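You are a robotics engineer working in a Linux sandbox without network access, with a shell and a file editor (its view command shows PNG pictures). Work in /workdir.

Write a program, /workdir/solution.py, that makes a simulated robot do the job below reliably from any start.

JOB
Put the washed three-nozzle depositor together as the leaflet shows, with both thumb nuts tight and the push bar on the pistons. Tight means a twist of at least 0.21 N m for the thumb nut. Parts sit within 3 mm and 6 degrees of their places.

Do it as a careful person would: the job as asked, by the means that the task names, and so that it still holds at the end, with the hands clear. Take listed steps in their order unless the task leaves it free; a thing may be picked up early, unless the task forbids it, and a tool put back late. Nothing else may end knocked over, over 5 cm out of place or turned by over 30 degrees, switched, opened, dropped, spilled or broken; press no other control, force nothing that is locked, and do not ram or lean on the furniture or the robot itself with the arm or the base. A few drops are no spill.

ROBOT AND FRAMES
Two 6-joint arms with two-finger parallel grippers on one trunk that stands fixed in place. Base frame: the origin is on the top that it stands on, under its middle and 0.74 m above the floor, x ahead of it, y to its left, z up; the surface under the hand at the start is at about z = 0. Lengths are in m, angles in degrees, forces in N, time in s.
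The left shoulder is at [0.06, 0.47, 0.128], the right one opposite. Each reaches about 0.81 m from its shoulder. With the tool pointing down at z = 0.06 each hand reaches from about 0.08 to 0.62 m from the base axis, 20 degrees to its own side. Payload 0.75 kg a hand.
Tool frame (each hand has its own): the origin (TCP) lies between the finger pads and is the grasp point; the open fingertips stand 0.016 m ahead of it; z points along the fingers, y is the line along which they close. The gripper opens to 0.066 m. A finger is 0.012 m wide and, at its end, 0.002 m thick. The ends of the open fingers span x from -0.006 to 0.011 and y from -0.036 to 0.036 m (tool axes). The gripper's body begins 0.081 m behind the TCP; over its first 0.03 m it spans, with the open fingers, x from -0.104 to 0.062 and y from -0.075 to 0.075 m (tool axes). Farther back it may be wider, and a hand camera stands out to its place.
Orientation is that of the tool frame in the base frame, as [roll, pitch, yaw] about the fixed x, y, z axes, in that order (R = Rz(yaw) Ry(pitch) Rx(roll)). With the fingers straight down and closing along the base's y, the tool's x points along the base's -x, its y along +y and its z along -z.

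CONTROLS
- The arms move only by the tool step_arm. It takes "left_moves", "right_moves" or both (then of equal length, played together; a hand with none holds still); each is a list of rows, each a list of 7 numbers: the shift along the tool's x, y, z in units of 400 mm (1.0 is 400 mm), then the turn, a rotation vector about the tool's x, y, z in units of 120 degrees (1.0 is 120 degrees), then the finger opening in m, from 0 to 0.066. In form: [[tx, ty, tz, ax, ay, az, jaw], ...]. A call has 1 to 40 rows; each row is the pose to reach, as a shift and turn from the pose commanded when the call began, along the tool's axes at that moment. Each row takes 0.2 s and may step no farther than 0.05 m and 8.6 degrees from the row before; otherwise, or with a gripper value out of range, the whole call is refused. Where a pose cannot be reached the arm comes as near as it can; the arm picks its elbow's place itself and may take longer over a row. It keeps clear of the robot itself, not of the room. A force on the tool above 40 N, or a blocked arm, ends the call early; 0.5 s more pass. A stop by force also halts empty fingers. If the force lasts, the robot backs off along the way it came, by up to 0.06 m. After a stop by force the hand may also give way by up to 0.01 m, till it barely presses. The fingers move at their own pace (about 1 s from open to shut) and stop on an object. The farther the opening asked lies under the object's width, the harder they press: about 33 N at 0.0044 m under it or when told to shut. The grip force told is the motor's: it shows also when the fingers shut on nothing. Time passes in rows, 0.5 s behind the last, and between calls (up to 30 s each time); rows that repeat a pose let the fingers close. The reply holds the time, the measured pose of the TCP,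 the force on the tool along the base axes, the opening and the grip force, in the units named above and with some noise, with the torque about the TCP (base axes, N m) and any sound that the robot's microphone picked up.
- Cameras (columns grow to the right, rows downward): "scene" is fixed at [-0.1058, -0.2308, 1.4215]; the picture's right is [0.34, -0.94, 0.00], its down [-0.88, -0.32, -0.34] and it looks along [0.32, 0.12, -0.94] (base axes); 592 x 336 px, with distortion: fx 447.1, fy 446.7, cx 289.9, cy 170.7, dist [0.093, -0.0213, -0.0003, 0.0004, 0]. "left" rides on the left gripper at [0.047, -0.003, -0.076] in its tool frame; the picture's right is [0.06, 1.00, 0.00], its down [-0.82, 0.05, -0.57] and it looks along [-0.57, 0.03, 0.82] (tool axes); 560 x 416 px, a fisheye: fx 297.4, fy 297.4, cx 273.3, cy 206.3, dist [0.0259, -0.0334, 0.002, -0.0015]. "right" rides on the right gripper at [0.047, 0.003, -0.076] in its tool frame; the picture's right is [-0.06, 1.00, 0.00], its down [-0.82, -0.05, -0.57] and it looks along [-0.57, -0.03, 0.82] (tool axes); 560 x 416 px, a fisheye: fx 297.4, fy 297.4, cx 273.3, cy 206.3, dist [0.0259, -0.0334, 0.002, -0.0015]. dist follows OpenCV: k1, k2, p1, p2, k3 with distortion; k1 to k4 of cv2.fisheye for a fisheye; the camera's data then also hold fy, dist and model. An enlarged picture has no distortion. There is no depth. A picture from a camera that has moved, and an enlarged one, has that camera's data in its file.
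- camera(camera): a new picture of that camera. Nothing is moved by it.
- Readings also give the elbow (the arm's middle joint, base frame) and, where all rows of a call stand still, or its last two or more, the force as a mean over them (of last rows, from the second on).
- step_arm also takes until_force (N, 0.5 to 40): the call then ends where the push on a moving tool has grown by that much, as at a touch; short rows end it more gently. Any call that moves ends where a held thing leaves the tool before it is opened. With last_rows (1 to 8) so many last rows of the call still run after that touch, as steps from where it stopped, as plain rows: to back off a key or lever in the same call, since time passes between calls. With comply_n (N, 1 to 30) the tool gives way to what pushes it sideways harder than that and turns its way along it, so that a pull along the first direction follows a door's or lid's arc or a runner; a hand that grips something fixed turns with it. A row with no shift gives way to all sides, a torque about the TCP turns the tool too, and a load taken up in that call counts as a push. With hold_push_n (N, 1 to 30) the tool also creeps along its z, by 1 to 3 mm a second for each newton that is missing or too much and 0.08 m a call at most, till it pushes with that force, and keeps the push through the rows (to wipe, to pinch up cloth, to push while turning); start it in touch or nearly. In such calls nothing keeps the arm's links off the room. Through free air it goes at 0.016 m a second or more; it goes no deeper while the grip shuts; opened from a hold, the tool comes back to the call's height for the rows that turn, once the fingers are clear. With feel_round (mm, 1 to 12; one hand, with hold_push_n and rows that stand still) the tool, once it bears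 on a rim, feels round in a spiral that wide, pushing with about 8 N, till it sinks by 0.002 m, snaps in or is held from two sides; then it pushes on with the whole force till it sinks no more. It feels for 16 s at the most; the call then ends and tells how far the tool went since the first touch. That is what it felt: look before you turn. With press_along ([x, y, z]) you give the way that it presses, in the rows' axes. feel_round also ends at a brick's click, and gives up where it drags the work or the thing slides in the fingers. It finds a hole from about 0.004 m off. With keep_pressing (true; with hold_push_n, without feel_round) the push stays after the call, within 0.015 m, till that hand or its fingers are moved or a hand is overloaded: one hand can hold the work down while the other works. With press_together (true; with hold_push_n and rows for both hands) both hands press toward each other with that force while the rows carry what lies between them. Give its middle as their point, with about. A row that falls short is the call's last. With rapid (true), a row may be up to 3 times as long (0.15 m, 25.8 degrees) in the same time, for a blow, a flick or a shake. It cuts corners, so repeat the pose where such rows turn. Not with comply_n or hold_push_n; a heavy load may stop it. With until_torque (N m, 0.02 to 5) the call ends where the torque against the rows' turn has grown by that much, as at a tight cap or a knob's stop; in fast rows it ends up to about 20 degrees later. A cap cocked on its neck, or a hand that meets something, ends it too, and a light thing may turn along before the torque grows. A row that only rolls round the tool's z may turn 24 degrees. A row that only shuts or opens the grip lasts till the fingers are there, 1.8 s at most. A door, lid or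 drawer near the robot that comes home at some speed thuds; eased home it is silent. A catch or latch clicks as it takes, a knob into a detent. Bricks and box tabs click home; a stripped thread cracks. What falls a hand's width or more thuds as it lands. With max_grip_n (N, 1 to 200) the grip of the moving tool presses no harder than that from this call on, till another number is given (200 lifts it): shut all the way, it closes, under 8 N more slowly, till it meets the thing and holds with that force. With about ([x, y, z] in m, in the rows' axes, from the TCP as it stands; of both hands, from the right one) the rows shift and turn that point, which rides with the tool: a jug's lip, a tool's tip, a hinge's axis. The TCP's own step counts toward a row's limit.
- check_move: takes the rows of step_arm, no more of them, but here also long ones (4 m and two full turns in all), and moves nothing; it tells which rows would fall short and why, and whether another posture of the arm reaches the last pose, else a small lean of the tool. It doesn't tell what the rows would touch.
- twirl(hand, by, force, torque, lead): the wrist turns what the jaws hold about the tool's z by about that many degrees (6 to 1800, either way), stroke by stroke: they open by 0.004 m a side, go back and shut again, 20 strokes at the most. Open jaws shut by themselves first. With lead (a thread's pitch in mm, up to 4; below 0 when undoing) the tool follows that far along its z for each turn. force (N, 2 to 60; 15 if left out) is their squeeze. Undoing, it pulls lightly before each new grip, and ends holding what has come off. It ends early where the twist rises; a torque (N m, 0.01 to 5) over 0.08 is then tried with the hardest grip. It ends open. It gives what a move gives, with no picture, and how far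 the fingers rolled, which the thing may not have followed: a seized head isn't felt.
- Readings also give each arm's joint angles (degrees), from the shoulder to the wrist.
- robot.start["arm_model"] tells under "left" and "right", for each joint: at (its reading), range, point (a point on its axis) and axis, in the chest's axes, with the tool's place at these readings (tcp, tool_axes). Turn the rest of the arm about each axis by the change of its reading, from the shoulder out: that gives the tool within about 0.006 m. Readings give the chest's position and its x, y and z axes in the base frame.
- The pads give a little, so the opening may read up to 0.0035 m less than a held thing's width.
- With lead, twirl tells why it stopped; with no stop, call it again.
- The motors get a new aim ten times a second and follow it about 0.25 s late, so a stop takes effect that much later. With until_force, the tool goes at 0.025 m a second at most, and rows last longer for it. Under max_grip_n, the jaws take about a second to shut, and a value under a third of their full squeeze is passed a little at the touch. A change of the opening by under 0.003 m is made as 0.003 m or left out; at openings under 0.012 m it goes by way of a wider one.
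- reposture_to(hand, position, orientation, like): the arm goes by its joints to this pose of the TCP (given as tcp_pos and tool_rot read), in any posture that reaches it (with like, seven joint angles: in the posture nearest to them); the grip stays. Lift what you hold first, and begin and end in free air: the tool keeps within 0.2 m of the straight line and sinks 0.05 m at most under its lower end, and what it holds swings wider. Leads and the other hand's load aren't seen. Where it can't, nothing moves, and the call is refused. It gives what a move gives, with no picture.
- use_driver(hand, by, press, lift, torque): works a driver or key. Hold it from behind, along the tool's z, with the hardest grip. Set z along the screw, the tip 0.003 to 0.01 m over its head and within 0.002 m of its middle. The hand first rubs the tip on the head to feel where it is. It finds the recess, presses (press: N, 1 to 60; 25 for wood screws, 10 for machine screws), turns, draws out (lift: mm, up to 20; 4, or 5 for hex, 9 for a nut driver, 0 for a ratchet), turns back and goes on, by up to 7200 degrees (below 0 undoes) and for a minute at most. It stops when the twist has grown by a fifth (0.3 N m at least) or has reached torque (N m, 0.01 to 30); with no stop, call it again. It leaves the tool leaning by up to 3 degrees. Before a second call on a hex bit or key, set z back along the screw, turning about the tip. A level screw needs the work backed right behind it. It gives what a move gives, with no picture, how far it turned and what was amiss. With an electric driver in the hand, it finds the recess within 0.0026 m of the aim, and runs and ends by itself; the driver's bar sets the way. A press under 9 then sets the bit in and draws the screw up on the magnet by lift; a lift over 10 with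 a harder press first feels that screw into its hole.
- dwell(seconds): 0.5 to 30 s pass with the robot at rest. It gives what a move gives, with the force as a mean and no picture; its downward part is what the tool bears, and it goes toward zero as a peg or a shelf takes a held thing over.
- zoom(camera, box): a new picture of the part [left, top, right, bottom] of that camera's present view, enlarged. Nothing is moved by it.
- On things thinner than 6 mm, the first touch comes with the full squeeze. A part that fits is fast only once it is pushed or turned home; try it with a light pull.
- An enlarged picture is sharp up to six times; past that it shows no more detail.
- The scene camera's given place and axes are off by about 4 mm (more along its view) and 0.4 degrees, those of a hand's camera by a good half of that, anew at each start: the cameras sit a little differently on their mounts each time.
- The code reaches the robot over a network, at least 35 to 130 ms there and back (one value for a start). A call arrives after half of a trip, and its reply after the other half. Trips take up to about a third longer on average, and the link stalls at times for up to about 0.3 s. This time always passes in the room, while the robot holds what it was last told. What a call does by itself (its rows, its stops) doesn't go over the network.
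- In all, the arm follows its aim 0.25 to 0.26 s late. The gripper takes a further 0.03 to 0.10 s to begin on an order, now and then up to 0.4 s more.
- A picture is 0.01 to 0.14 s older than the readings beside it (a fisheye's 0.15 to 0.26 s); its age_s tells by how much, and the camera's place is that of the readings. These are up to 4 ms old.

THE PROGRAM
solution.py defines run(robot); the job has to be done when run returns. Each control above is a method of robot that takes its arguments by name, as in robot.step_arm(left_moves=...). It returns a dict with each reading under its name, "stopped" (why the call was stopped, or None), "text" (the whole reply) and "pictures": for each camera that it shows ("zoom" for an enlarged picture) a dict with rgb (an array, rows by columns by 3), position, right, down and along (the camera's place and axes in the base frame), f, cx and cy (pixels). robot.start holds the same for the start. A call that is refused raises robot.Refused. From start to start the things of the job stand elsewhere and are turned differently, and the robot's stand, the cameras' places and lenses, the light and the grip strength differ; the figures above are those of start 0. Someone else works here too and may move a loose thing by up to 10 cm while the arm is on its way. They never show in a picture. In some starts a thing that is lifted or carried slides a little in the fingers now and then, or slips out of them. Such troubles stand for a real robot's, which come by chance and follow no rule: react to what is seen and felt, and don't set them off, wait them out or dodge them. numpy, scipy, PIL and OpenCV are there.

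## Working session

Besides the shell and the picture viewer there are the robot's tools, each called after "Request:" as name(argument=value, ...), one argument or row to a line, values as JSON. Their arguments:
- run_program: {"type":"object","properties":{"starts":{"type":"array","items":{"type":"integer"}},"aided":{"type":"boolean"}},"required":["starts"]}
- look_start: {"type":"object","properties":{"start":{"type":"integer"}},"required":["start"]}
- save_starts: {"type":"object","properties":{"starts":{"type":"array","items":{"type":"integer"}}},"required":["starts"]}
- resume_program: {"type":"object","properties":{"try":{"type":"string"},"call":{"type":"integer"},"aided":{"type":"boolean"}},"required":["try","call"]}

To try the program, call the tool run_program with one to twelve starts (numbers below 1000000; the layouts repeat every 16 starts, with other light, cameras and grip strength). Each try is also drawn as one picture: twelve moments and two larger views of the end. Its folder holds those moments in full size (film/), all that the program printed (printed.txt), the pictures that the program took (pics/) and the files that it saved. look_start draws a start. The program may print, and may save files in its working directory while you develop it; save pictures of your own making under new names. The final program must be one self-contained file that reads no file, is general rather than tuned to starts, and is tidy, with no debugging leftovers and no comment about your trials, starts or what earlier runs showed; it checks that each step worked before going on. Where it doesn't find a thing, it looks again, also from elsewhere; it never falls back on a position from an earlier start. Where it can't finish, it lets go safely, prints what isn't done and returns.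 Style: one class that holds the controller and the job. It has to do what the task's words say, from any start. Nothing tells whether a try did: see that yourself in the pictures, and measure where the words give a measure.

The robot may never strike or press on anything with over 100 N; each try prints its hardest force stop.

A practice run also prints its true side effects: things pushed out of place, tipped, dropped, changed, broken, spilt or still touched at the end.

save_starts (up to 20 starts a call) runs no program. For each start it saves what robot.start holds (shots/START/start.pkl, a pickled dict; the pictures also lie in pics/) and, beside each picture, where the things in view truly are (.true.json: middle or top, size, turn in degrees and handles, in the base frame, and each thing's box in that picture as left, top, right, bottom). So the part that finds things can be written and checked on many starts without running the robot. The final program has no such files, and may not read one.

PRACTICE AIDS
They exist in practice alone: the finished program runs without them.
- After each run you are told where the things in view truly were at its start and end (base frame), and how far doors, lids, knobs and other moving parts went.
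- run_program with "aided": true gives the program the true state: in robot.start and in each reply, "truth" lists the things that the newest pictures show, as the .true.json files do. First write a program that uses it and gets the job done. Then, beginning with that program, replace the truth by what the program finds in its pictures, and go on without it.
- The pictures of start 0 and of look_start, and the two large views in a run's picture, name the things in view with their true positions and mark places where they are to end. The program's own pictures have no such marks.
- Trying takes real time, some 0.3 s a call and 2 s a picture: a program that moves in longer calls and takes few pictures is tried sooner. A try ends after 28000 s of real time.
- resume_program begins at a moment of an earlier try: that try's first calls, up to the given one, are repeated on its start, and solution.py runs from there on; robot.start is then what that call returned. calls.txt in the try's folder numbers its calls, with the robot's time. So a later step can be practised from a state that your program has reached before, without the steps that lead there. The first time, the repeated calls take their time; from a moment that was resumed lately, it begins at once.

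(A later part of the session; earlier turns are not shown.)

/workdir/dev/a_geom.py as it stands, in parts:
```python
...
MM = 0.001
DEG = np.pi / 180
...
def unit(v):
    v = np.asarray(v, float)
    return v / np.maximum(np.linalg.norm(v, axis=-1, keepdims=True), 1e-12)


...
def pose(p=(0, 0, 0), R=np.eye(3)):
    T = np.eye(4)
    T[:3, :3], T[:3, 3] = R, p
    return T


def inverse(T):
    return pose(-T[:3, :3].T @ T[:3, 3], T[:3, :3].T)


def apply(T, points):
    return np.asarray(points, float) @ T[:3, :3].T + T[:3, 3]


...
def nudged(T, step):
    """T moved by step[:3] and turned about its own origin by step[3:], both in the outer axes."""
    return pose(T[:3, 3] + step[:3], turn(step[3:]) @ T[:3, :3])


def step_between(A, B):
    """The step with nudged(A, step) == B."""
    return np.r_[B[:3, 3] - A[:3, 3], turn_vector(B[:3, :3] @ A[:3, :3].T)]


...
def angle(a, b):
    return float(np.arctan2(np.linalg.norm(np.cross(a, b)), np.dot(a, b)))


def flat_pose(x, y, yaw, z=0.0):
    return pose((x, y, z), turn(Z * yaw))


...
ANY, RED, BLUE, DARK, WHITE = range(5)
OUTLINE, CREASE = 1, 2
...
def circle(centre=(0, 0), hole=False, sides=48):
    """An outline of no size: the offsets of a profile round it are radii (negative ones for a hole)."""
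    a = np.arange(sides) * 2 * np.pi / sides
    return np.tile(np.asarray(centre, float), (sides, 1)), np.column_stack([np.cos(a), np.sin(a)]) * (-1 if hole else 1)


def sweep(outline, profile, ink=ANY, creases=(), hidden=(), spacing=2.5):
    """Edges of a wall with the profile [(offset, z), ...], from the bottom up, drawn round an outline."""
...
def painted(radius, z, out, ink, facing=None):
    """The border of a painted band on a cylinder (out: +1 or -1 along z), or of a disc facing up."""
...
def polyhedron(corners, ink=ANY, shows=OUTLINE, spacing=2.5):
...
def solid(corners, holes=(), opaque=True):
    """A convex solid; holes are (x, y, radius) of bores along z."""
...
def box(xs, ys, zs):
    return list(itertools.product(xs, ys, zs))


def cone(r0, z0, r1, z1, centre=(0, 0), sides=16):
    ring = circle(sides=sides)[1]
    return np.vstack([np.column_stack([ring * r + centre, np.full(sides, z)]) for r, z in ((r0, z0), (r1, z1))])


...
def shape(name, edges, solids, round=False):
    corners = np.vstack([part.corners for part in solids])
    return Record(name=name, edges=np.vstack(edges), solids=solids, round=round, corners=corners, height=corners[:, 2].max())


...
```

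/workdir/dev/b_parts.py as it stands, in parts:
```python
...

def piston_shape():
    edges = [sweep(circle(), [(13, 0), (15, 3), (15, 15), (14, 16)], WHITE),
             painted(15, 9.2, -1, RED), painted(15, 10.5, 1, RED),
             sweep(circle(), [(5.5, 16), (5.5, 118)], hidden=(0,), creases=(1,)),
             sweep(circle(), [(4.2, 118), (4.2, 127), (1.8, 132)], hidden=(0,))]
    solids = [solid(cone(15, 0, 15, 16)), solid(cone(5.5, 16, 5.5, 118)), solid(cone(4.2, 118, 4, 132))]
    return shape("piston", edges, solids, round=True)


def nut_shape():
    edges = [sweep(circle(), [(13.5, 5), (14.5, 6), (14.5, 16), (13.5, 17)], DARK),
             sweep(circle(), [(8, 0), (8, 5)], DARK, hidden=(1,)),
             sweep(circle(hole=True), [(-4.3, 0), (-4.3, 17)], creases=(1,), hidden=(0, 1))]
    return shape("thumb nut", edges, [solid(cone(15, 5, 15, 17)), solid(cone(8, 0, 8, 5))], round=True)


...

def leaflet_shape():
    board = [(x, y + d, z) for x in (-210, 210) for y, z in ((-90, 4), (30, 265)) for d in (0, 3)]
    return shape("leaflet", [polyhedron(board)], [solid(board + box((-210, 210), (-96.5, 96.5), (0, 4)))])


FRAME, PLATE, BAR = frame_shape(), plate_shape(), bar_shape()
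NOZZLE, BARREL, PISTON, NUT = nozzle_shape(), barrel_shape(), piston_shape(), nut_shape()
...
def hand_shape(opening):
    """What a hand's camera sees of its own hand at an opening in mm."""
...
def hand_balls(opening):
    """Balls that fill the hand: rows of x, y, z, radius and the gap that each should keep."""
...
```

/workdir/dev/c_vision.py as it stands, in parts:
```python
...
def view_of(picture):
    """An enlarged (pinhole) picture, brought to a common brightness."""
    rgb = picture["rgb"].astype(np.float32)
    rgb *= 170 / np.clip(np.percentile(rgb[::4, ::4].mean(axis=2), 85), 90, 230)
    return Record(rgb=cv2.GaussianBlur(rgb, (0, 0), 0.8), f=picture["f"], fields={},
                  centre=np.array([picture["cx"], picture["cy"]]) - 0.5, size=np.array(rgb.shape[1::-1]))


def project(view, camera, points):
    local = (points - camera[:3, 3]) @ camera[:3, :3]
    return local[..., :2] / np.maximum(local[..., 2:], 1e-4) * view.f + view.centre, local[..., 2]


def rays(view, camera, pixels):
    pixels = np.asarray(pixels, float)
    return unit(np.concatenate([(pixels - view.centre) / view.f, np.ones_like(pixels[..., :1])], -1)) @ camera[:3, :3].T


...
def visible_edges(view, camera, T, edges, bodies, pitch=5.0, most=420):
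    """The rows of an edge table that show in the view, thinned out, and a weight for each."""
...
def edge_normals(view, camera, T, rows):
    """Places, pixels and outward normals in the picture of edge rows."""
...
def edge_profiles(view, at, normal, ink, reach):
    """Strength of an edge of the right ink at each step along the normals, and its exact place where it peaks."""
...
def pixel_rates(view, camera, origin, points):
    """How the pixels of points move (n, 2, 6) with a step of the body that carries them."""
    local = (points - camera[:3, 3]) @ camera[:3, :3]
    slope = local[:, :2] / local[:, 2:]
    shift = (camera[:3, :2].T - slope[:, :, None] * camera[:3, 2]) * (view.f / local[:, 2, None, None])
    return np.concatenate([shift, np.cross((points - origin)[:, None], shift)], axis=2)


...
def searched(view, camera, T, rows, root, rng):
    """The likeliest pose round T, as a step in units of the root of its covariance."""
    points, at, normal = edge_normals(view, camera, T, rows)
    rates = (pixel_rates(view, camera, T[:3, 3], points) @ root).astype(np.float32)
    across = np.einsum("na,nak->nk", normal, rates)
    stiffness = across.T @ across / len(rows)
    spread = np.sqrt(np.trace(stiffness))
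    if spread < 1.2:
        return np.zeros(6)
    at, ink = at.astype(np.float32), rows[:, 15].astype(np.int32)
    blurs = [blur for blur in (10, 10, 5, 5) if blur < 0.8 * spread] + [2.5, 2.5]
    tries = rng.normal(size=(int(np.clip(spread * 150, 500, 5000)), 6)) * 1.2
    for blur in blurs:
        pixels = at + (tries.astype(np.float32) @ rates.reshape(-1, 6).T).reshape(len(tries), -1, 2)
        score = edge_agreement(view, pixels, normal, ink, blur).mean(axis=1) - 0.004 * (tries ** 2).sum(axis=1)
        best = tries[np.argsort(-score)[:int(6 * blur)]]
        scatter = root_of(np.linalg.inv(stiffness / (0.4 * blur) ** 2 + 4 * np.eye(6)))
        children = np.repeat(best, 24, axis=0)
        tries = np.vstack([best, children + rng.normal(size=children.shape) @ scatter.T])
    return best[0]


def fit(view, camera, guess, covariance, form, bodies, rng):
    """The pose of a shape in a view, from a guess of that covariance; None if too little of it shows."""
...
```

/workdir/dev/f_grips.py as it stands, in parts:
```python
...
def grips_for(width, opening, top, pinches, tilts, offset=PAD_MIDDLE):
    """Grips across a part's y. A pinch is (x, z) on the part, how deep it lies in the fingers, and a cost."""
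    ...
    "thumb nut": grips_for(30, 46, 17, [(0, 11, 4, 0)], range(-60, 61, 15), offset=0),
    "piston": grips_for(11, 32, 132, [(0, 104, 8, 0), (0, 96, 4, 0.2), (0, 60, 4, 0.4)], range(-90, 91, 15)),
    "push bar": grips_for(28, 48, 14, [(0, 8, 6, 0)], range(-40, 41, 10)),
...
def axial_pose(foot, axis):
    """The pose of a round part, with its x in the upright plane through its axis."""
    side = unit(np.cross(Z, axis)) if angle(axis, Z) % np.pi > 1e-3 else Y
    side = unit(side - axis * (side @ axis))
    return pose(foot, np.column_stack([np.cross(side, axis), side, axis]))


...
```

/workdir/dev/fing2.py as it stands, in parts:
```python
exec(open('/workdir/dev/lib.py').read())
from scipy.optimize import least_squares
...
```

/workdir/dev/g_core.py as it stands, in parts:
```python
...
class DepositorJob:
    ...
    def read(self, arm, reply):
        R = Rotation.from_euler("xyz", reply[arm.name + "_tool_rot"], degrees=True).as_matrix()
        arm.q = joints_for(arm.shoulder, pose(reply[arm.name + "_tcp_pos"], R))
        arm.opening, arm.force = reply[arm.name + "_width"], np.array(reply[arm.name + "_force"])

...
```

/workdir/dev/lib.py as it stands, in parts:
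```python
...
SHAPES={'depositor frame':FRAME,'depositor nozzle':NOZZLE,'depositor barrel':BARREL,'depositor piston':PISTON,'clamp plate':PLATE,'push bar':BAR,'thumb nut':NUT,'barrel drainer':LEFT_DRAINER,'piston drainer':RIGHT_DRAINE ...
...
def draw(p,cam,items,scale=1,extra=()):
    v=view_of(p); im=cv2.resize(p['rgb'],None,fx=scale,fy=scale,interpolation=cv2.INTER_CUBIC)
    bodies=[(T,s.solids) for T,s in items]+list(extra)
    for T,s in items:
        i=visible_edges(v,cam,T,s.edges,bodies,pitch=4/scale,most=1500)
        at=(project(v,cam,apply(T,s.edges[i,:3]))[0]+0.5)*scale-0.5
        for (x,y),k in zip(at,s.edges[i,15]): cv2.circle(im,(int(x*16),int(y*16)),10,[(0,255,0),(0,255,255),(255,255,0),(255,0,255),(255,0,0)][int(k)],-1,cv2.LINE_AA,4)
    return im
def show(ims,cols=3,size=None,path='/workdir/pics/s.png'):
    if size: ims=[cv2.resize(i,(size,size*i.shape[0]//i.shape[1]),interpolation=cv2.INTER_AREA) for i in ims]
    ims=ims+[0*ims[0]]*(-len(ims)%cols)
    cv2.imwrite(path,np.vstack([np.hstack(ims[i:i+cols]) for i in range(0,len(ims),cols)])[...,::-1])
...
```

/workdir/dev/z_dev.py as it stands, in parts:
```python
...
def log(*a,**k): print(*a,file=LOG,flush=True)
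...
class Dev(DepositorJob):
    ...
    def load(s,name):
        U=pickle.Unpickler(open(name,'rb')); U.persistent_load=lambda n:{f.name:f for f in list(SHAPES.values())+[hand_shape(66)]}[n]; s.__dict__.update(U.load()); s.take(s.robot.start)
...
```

View /workdir/pics/f.png

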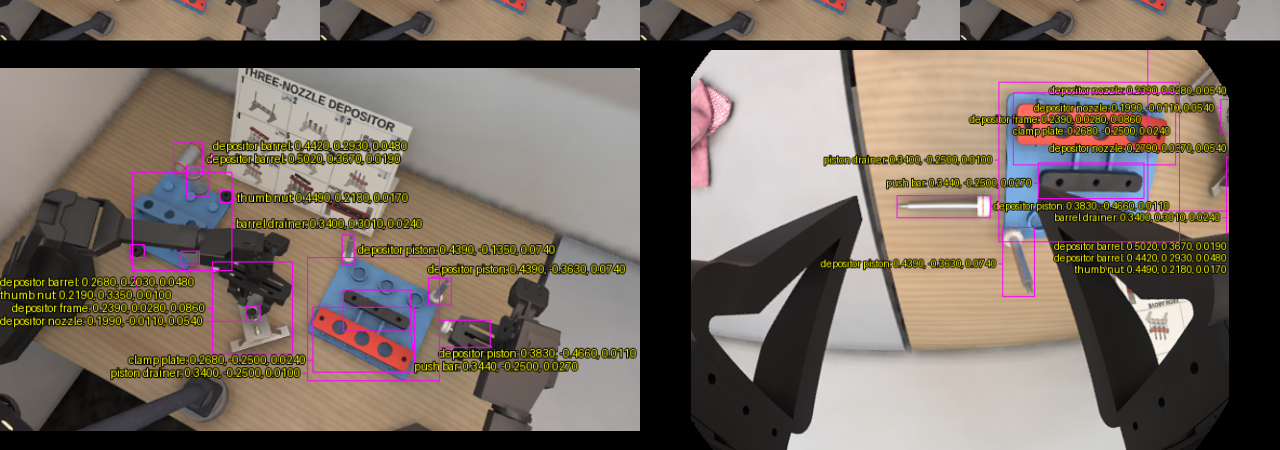

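View /workdir/pics/s.png

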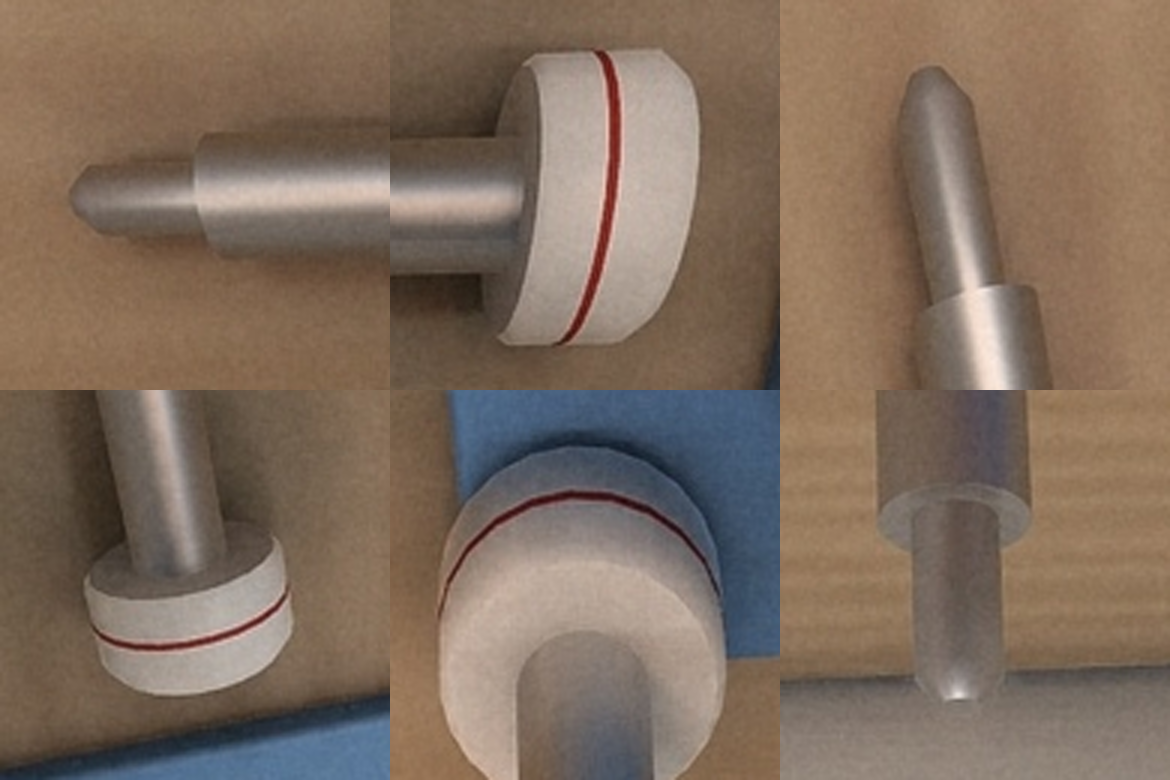

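```bash
cd /workdir; cat > dev/cal_fit.py <<'E'
exec(open('/workdir/dev/lib.py').read())
import glob
from scipy.optimize import least_squares
NAMED={f.name:f for f in SHAPES.values()}
def shot(run,n):
    p=pickle.load(open(glob.glob(f'/workdir/runs/{run}*/v/{n:04d}.pkl')[0],'rb')); p['rgb']=cv2.imdecode(p['jpg'],1)[...,::-1].copy(); p['view']=view_of(p)
    p['hand_body']=(p['tool'],hand_shape(round(p['opening']/MM)).solids); return p
def dense(make,x):
    "edge tables with a fixed number of rows, whatever the parameters"
    global edge_rows
    keep=edge_rows; counts=dense.counts; it=iter(counts) if counts else None; new=[]
    def rows(a,b,n1,n2,out,ink,shows,spacing=2.5):
        count=next(it) if it else np.ceil(np.linalg.norm(b-a,axis=1)/spacing-0.013).astype(int).clip(0); new.append(count)
        i=np.repeat(np.arange(len(a)),count); along=(np.arange(len(i))-(np.cumsum(count)-count)[i]+0.5)/count[i]
        return np.column_stack([(a[i]+(b-a)[i]*along[:,None])*MM,(b-a)[i]/count[i,None]*MM,n1[i],n2[i],unit(out[i]),np.full(len(i),ink),np.full(len(i),shows)])
    edge_rows=rows; f=make(x); edge_rows=keep; dense.counts=new; return f
def calibrate(make,x0,sd,obs,slack=(.0015,1*DEG),stages=((10,5),(6,3),(4,1.5),(3,1),(3,1))):
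    "obs: list of (shot, pose). each view gets its own small pose step"
    x=np.array(x0,float); sd=np.array(sd,float); Ts=[T for _,T in obs]; T0=list(Ts); S=np.r_[[slack[0]]*3,[slack[1]]*3]
    for reach,sig in stages:
        dense.counts=None; f=dense(make,x); D=[(dense(make,x+.05*e).edges[:,:3]-f.edges[:,:3])/.05 for e in np.eye(len(x))]; D=np.stack(D,-1)
        n=len(x); N=n+6*len(obs); H=np.zeros((N,N)); g=np.zeros(N); H[:n,:n]+=np.diag(1/sd**2); g[:n]-=(x-x0)/sd**2; sup=[]
        for k,((p,_),T) in enumerate(zip(obs,Ts)):
            v,cam=p['view'],p['cam']; others=[(A,NAMED[m].solids) for A,m in p['items'] if m in NAMED and not(m==f.name and np.linalg.norm(A[:3,3]-T[:3,3])<.03)]
            i=visible_edges(v,cam,T,f.edges,others+[p['hand_body'],(T,f.solids)],pitch=3,most=800); rows=f.edges[i]
            pts,at,nm=edge_normals(v,cam,T,rows); st,pl=edge_profiles(v,at,nm,rows[:,15].astype(int),reach); w=st*np.exp(-.5*(pl/sig)**2)
            miss=pl[np.arange(len(rows)),w.argmax(1)]; w=w.max(1); r=np.einsum('na,nak->nk',nm,pixel_rates(v,cam,T[:3,3],pts))
            J=np.zeros((len(rows),N)); J[:,:n]=np.einsum('nc,nck->nk',r[:,:3]@T[:3,:3],D[i]); s=slice(n+6*k,n+6*k+6); J[:,s]=r
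            H+=J.T*w/(2*sig**2)@J; g+=J.T*w/(2*sig**2)@miss; H[s,s]+=np.diag(1/S**2); g[s]-=step_between(T0[k],T)/S**2; sup.append(round(float(w.mean()),2))
        d=np.linalg.solve(H,g); x+=d[:n]; Ts=[nudged(T,d[n+6*k:n+6*k+6]) for k,T in enumerate(Ts)]
    print(x.round(2),np.sqrt(np.diag(np.linalg.inv(H))[:n]).round(2),sup); return x,Ts
def item(p,name,near): return min([T for T,m in p['items'] if m==name],key=lambda T:np.linalg.norm(T[:3,3]-near))
E
cat > dev/cal12.py <<'E'
exec(open('/workdir/dev/cal_fit.py').read())
def make(x):
    r0,z1,R,z2,r3,z3,a,b,rr,zs,rt,zt,re=x
    edges=[sweep(circle(),[(r0,0),(R,z1),(R,z2),(r3,z3)],ANY),painted(R,a,-1,RED),painted(R,b,1,RED),sweep(circle(),[(rr,z3),(rr,zs)],hidden=(0,)),sweep(circle(),[(rt,zs),(rt,zt),(re,132)],hidden=(0,))]
    return shape('piston',edges,[solid(cone(R,z1,R,z2)),solid(cone(rr,z3,rr,zs)),solid(cone(rt,zs,rt,zt))],True)
x0=[12.5,3,15,14.5,13.5,16,8.5,9.7,6.9,114,4,128,1.6]; f=make(x0); obs=[]; rng=np.random.default_rng(0)
for n,near in ((3,(.38,-.4,0)),(7,(.38,-.4,0)),(11,(.439,-.363,0)),(15,(.439,-.135,0)),(12,(.439,-.363,0))):
    p=shot('013',n); T=item(p,'piston',np.array(near))
    r=fit(p['view'],p['cam'],T,np.diag(np.r_[[.004]*2,.001,[2*DEG]*3]**2)*(1 if n<10 else .01),f,[p['hand_body']],rng); print(n,r.support,r.pose[:3,3],angle(r.pose[:3,2],Z)/DEG); obs.append((p,r.pose))
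x,Ts=calibrate(make,x0,[1,1,.05,1,1,1,1,1,1,3,1,2,1],obs,stages=((6,3),(4,2),(4,1.5),(3,1),(3,1)))
show([draw(p,p['cam'],[(T,make(x))],2)[a:a+560,b:b+1120] for (p,_),T,(a,b) in zip(obs[:1],Ts,[(380,0)])]+[np.rot90(draw(p,p['cam'],[(T,make(x))],2)[:,300:860]) for (p,_),T in list(zip(obs,Ts))[1:3]],1,900)
E
python3 dev/cal12.py
```

```text
3 0.3918908 [ 0.38699434 -0.39915529  0.01605342] 97.71099877289103
7 0.35542598 [ 0.38178185 -0.3999753   0.01596982] 96.45546608537289
11 0.6634817 [ 0.43870621 -0.36345184  0.00795195] 0.12150994707357272
15 0.64126253 [ 0.43938178 -0.13503769  0.0080229 ] 0.14677134962322477
12 0.4906338 [ 0.43919742 -0.36347597  0.0079967 ] 0.25862114584565227
[ 12.64   2.67  15.    14.95  13.88  16.4    8.18  10.09   7.   114.8    4.03 129.52   1.36] [0.46 0.32 0.04 0.38 0.77 0.43 0.27 0.27 0.04 0.36 0.1  0.52 0.56] [0.37, 0.43, 0.8, 0.68, 0.92]
```

View /workdir/pics/s.png

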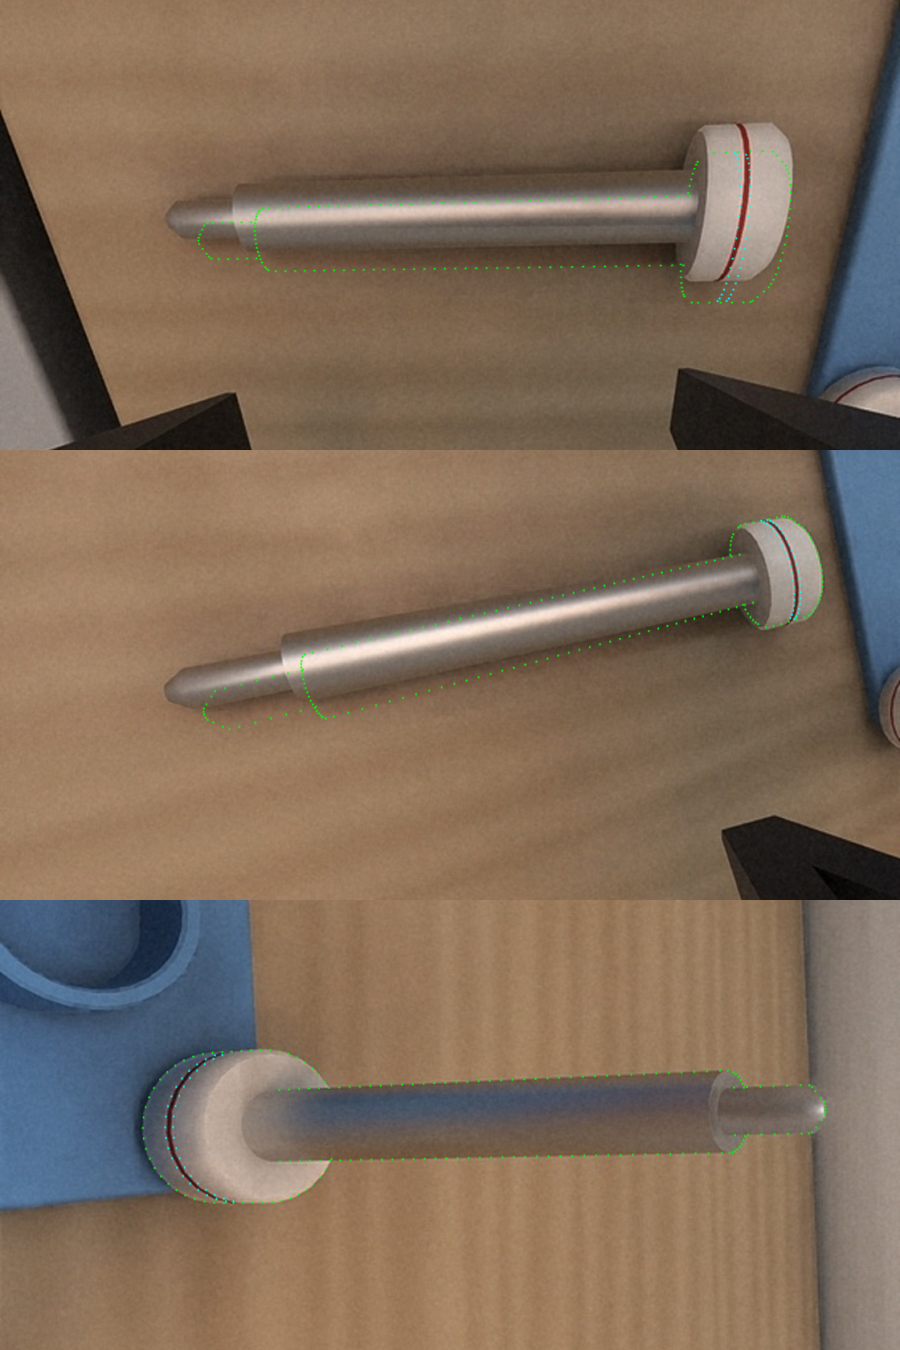

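```bash
cd /workdir; cat > dev/t1.py <<'E'
exec(open('/workdir/dev/cal_fit.py').read())
ims=[]
def sharp(rgb,s1,s2):
    a=cv2.GaussianBlur(rgb,(0,0),s1); b=cv2.GaussianBlur(rgb,(0,0),s2); return a-b
for n in (3,7):
    p=shot('013',n); rgb=p['rgb'].astype(np.float32); L=np.log(rgb+12)*100
    def mag(i,tensor=2):
        gx,gy=(cv2.Sobel(i,cv2.CV_32F,*o,scale=1/8) for o in ((1,0),(0,1)))
        if gx.ndim==2: gx,gy=gx[...,None],gy[...,None]
        c,s=[cv2.GaussianBlur(k.mean(2),(0,0),0.5) for k in (gx*gx-gy*gy,2*gx*gy)]; return (c*c+s*s)**.25
    g=cv2.GaussianBlur(rgb,(0,0),0.8)
    chroma=cv2.GaussianBlur(L[...,0]-L[...,2],(0,0),1.0)
    for m in (mag(g)*30,mag(sharp(rgb,.8,2.0))*80,(chroma-10)*4):
        ims.append(np.dstack([m.clip(0,255).astype(np.uint8)]*3)[60:540])
show(ims,3,480)
p=shot('013',3); print(p['rgb'][285:360:2,250:262].mean(1).round().astype(int).T)
E
python3 dev/t1.py
```

```text
[[116 113 111 110 108 102  96  83  94  94  92  92  93  99 116 141 173 209 222 216 188 149 118 103 108 106 105  99  93  89  80  82  91  94  97 101 108 111]
 [ 93  89  88  88  86  82  76  64  75  75  74  76  80  89 109 133 162 194 200 191 166 132 105  93  99  98  95  87  79  73  63  63  70  71  74  78  85  89]
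 [ 74  72  71  69  67  65  61  49  59  58  58  62  70  82 104 129 157 186 186 176 152 121  96  85  92  90  86  77  67  59  48  47  53  53  57  60  66  68]]
```

View /workdir/pics/s.png

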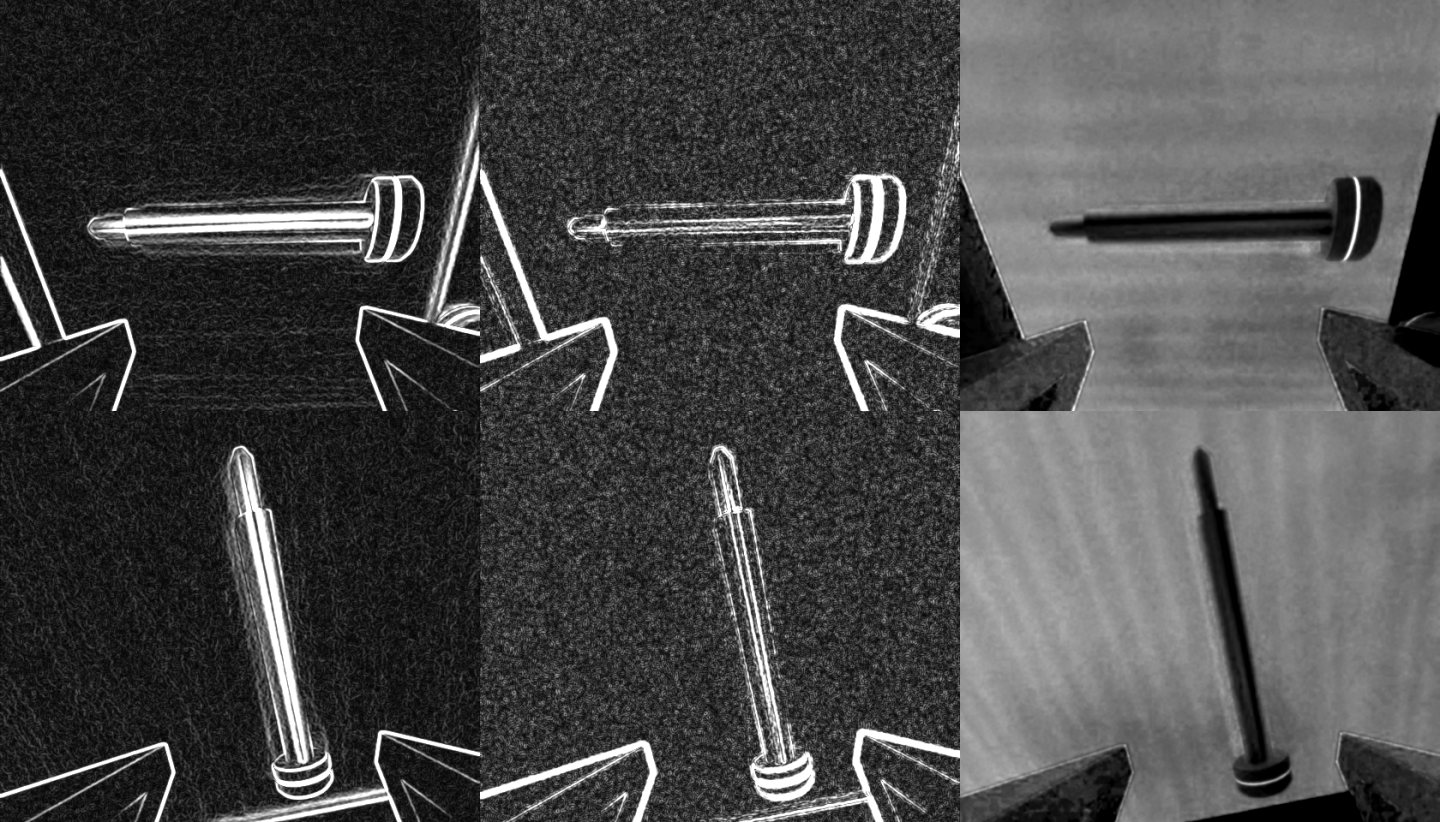

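```bash
cd /workdir; cat > dev/cal12.py <<'E'
exec(open('/workdir/dev/cal_fit.py').read()); exec(open('/workdir/dev/d_arm.py').read()); exec(open('/workdir/dev/f_grips.py').read())
def make(x):
    r0,z1,R,z2,r3,z3,a,b,rr,zs,rt,zt,re=x
    edges=[sweep(circle(),[(r0,0),(R,z1),(R,z2),(r3,z3)],ANY),painted(R,a,-1,RED),painted(R,b,1,RED),sweep(circle(),[(rr,z3),(rr,zs)],hidden=(0,)),sweep(circle(),[(rt,zs),(rt,zt),(re,132)],hidden=(0,))]
    return shape('piston',edges,[solid(cone(R,z1,R,z2)),solid(cone(rr,z3,rr,zs)),solid(cone(rt,zs,rt,zt))],True)
x0=[12.5,3,15,14.5,13.5,16,8.5,9.7,7,114,4,128,1.6]; f=make(x0); obs=[]; rng=np.random.default_rng(0)
def on(p,px,z): r=rays(p['view'],p['cam'],np.array(px)*560/420); c=p['cam'][:3,3]; return c+r*(z-c[2])/r[2]
for n,near in ((3,((345,238),(78,243))),(7,((1104-840,364),(1050-840,77))),(11,(.439,-.363,0)),(15,(.439,-.135,0)),(12,(.439,-.363,0))):
    p=shot('013',n)
    if n<10: a,b=on(p,near[0],.015),on(p,near[1],.004); u=unit(b-a); T=axial_pose(a-u*.009,u); print(np.linalg.norm(b-a))
    else: T=item(p,'piston',np.array(near))
    obs.append((p,T))
x,Ts=calibrate(make,x0,[1,1,.05,1,1,1,1,1,1,3,1,2,1],obs,stages=((6,3),(4,2),(4,1.5),(3,1),(3,1)))
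for T in Ts: print(T[:3,3],angle(T[:3,2],Z)/DEG)
ims=[draw(p,p['cam'],[(T,make(x))],2)[a:a+560,b:b+1120] for (p,_),T,(a,b) in zip(obs[:1],Ts,[(380,0)])]+[np.rot90(draw(p,p['cam'],[(T,make(x))],2)[:,300:860]) for (p,_),T in list(zip(obs,Ts))[1:2]]
def tent(x):
    w,yf,yt,h,yb=x; c=[(s*w,y,z) for s in(-1,1) for y,z in((yf,0),(yt,h),(yb,0))]
    return shape('leaflet',[polyhedron(c,shows=OUTLINE|CREASE)],[solid(c)])
obs=[(shot('013',n),flat_pose(.611,.051,-89*DEG)) for n in (15,18)]
x,Ts=calibrate(tent,[210,-96,10,265,96],[1,3,30,2,5],obs,slack=(.001,.2*DEG),stages=((30,15),(20,10),(10,5),(6,3),(4,2),(3,1)))
ims.append(np.hstack([draw(p,p['cam'],[(T,tent(x))]) for (p,_),T in zip(obs,Ts)]))
show(ims,1,900)
E
python3 dev/cal12.py
```

```text
0.12768366095044975
0.12754408854042207
[ 12.51   2.94  15.01  15.21  13.76  16.02   8.37  10.34   7.07 114.18   4.08 128.88   1.09] [0.45 0.35 0.04 0.37 0.91 0.47 0.32 0.32 0.03 0.37 0.09 0.63 0.57] [0.27, 0.64, 0.8, 0.68, 0.92]
[ 0.38254917 -0.39701718  0.01587896] 95.42037523651976
[ 0.38252317 -0.39886408  0.01414485] 95.8704336182979
[ 0.43851223 -0.36345886  0.0079654 ] 0.30160929179115076
[ 0.43944613 -0.13525556  0.00781828] 0.5893633096380793
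[ 0.43894345 -0.36346116  0.00759214] 0.06871857089342054
[209.96 -93.25  12.29 265.    94.92] [0.47 0.73 0.99 0.45 1.01] [0.49, 0.43]
```

View /workdir/pics/s.png

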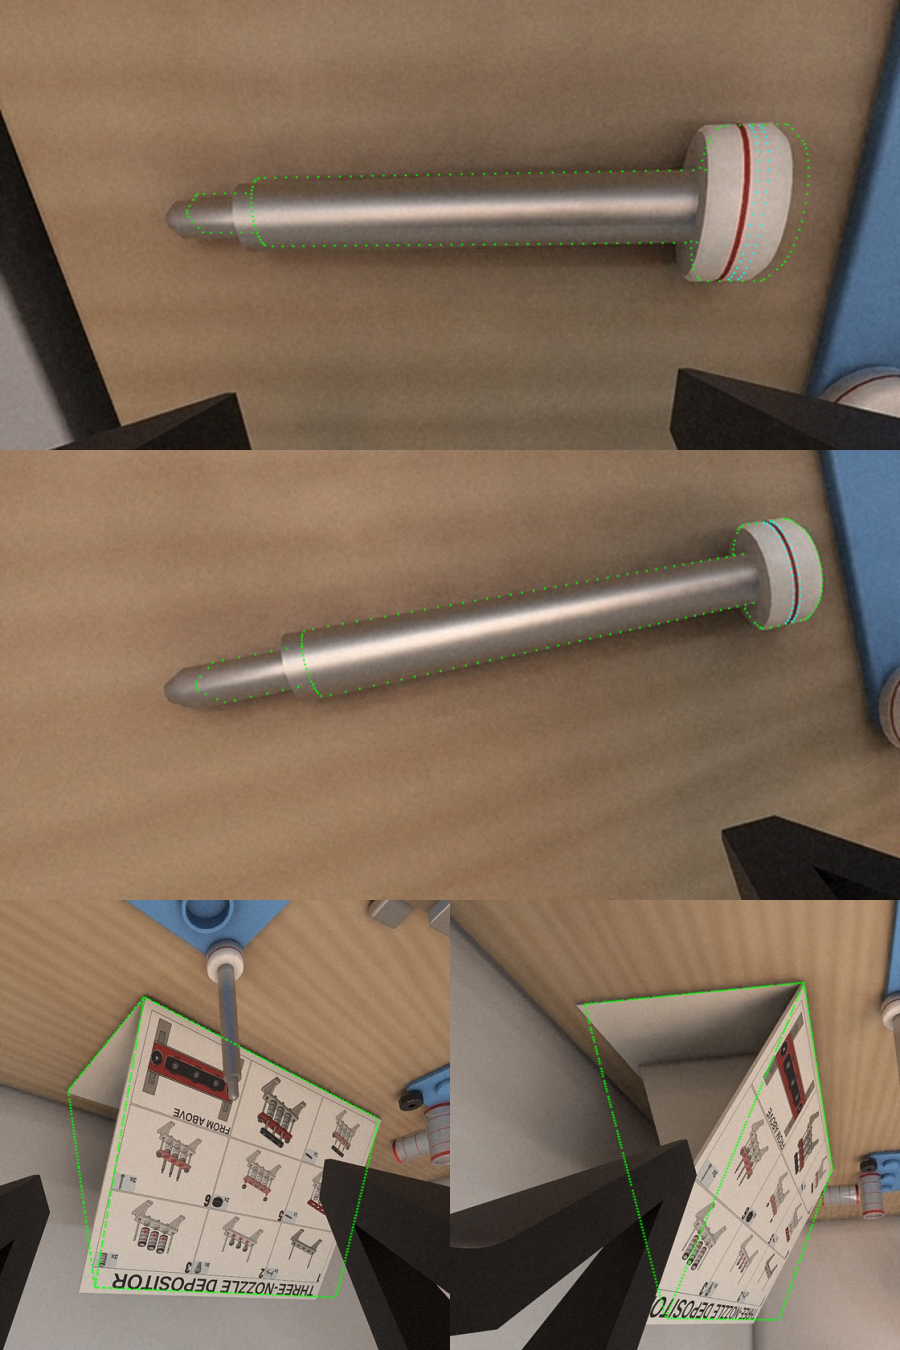

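```bash
cd /workdir; sed -i 's/obs,stages=((6,3),(4,2),(4,1.5),(3,1),(3,1)))/obs,slack=(.006,1.5*DEG),stages=((14,7),(12,5),(8,4),(6,3),(6,3),(4,2),(4,1.5),(3,1),(3,1)))/; s/\[210,-96,10,265,96\],\[1,3,30,2,5\]/[210,-95,80,265,96],[1,3,30,2,5]/; s/a-u\*.009/a-u*.006/' dev/cal12.py; python3 dev/cal12.py
```

```text
0.12768366095044975
0.12754408854042207
[ 13.09   2.5   15.01  15.2   13.71  16.29   8.28   9.87   7.05 115.03   4.05 129.33   1.77] [0.35 0.27 0.04 0.33 0.76 0.36 0.21 0.21 0.04 0.31 0.09 0.51 0.52] [0.63, 0.72, 0.8, 0.64, 0.92]
[ 0.38237241 -0.40022384  0.01529906] 94.70933704418259
[ 0.38237363 -0.40063971  0.01610787] 95.32009624897599
[ 0.43940423 -0.3634687   0.0072539 ] 0.2968706146607881
[ 0.43784761 -0.13698737  0.00900434] 0.3860300455160842
[ 0.43867261 -0.36346027  0.0078875 ] 0.17973280402739666
[210.41 -93.17  58.91 265.87  97.46] [0.   0.72 1.   0.87 1.05] [0.67, 0.5]
```

View /workdir/pics/s.png

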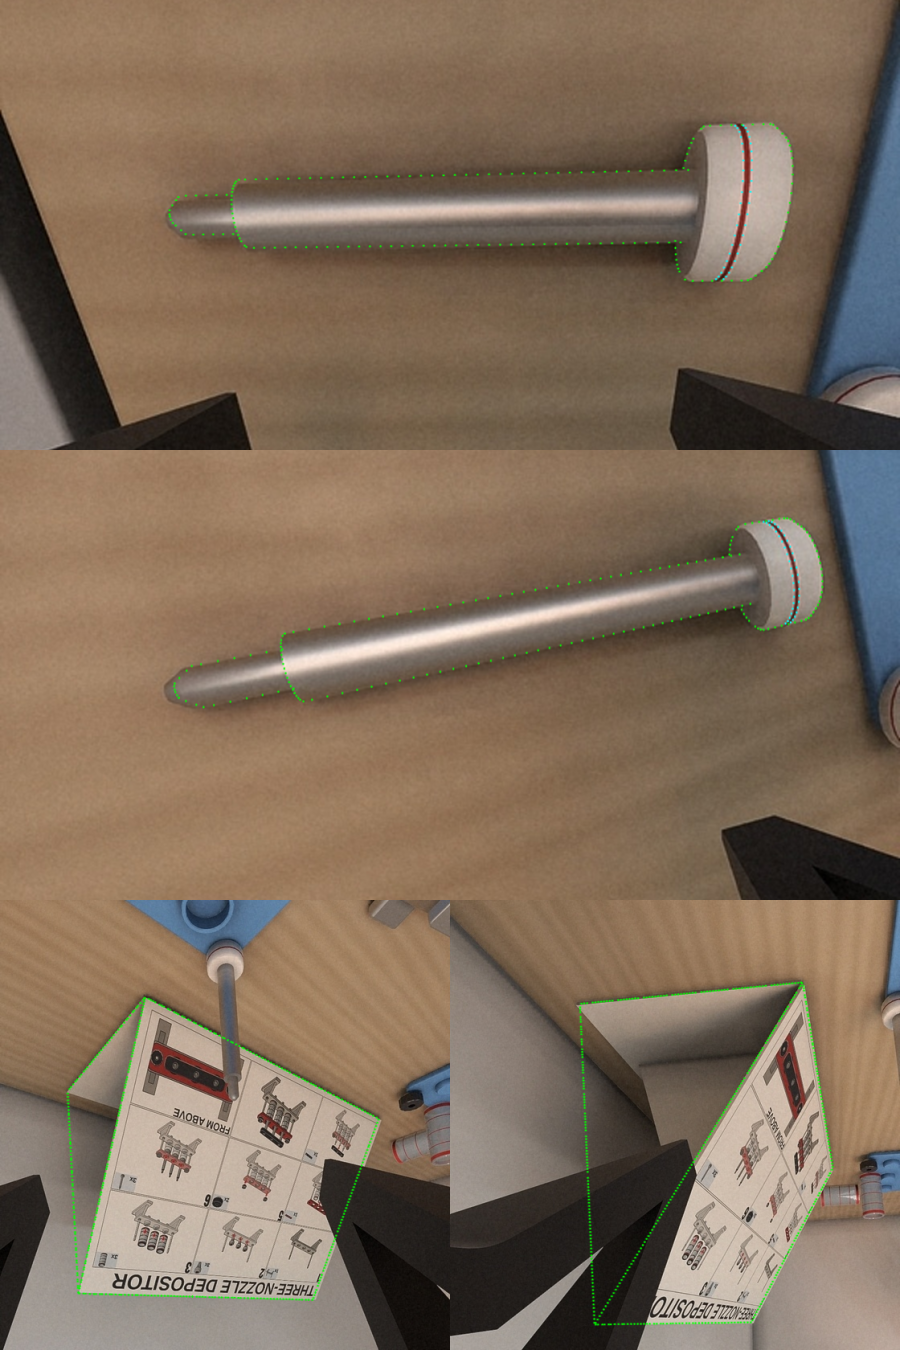

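```bash
cd /workdir; python3 - <<'E'
s=open('dev/b_parts.py').read()
a=s.index('def piston_shape'); b=s.index('def nut_shape')
s=s[:a]+'''def piston_shape():
    edges = [sweep(circle(), [(13, 0), (15, 2.5), (15, 15.2), (13.8, 16.2)]),
             painted(15, 8.3, -1, RED), painted(15, 9.9, 1, RED),
             sweep(circle(), [(7, 16.2), (7, 115)], hidden=(0,)),
             sweep(circle(), [(4, 115), (4, 129.3), (1.5, 133)], hidden=(0,))]
    solids = [solid(cone(15, 0, 15, 16)), solid(cone(7, 16, 7, 115)), solid(cone(4, 115, 3.5, 132))]
    return shape("piston", edges, solids, round=True)


'''+s[b:]
a=s.index('def leaflet_shape'); b=s.index('FRAME, PLATE, BAR =')
s=s[:a]+'''def leaflet_shape():
    corners = [(x, y, z) for x in (-210, 210) for y, z in ((-93, 0), (59, 266), (61, 264), (-90, 0))]
    return shape("leaflet", [polyhedron(corners)], [solid(corners + box((-210, 210), (97,), (0,)))])


'''+s[b:]
open('dev/b_parts.py','w').write(s)
s=open('dev/f_grips.py').read()
s=s.replace('grips_for(11, 32, 132, [(0, 104, 8, 0), (0, 96, 4, 0.2), (0, 60, 4, 0.4)]','grips_for(14, 34, 132, [(0, 104, 8, 0), (0, 96, 4, 0.2), (0, 60, 4, 0.4)]')
open('dev/f_grips.py','w').write(s)
E
cat > dev/t1.py <<'E'
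exec(open('/workdir/dev/cal_fit.py').read())
p=shot('013',22); T=np.array([[-0.5067, 0.8621, -0.0002, 0.303], [0.862, 0.5065, 0.021, 0.1195], [0.0182, 0.0105, -0.9998, 0.2446], [0.0, 0.0, 0.0, 1.0]])
im=cv2.resize((255*(p['rgb']/255.)**.5).astype(np.uint8),None,fx=2,fy=2,interpolation=cv2.INTER_CUBIC); im0=im.copy()
B=hand_balls(66); at,d=project(p['view'],p['cam'],apply(T,B[:,:3]))
for (x,y),r in zip(at*2,B[:,3]/d*p['f']*2): cv2.circle(im,(int(x),int(y)),int(r),(0,255,0),1,cv2.LINE_AA)
print((inverse(T)@p['cam'])[:3].round(2))
show([im0[200:900,250:900],im[200:900,250:900]],2)
E
python3 dev/t1.py
```

```text
[[ 0.53  0.09  0.84 -0.38]
 [-0.85  0.08  0.53 -0.26]
 [-0.02 -0.99  0.12 -0.05]]
```

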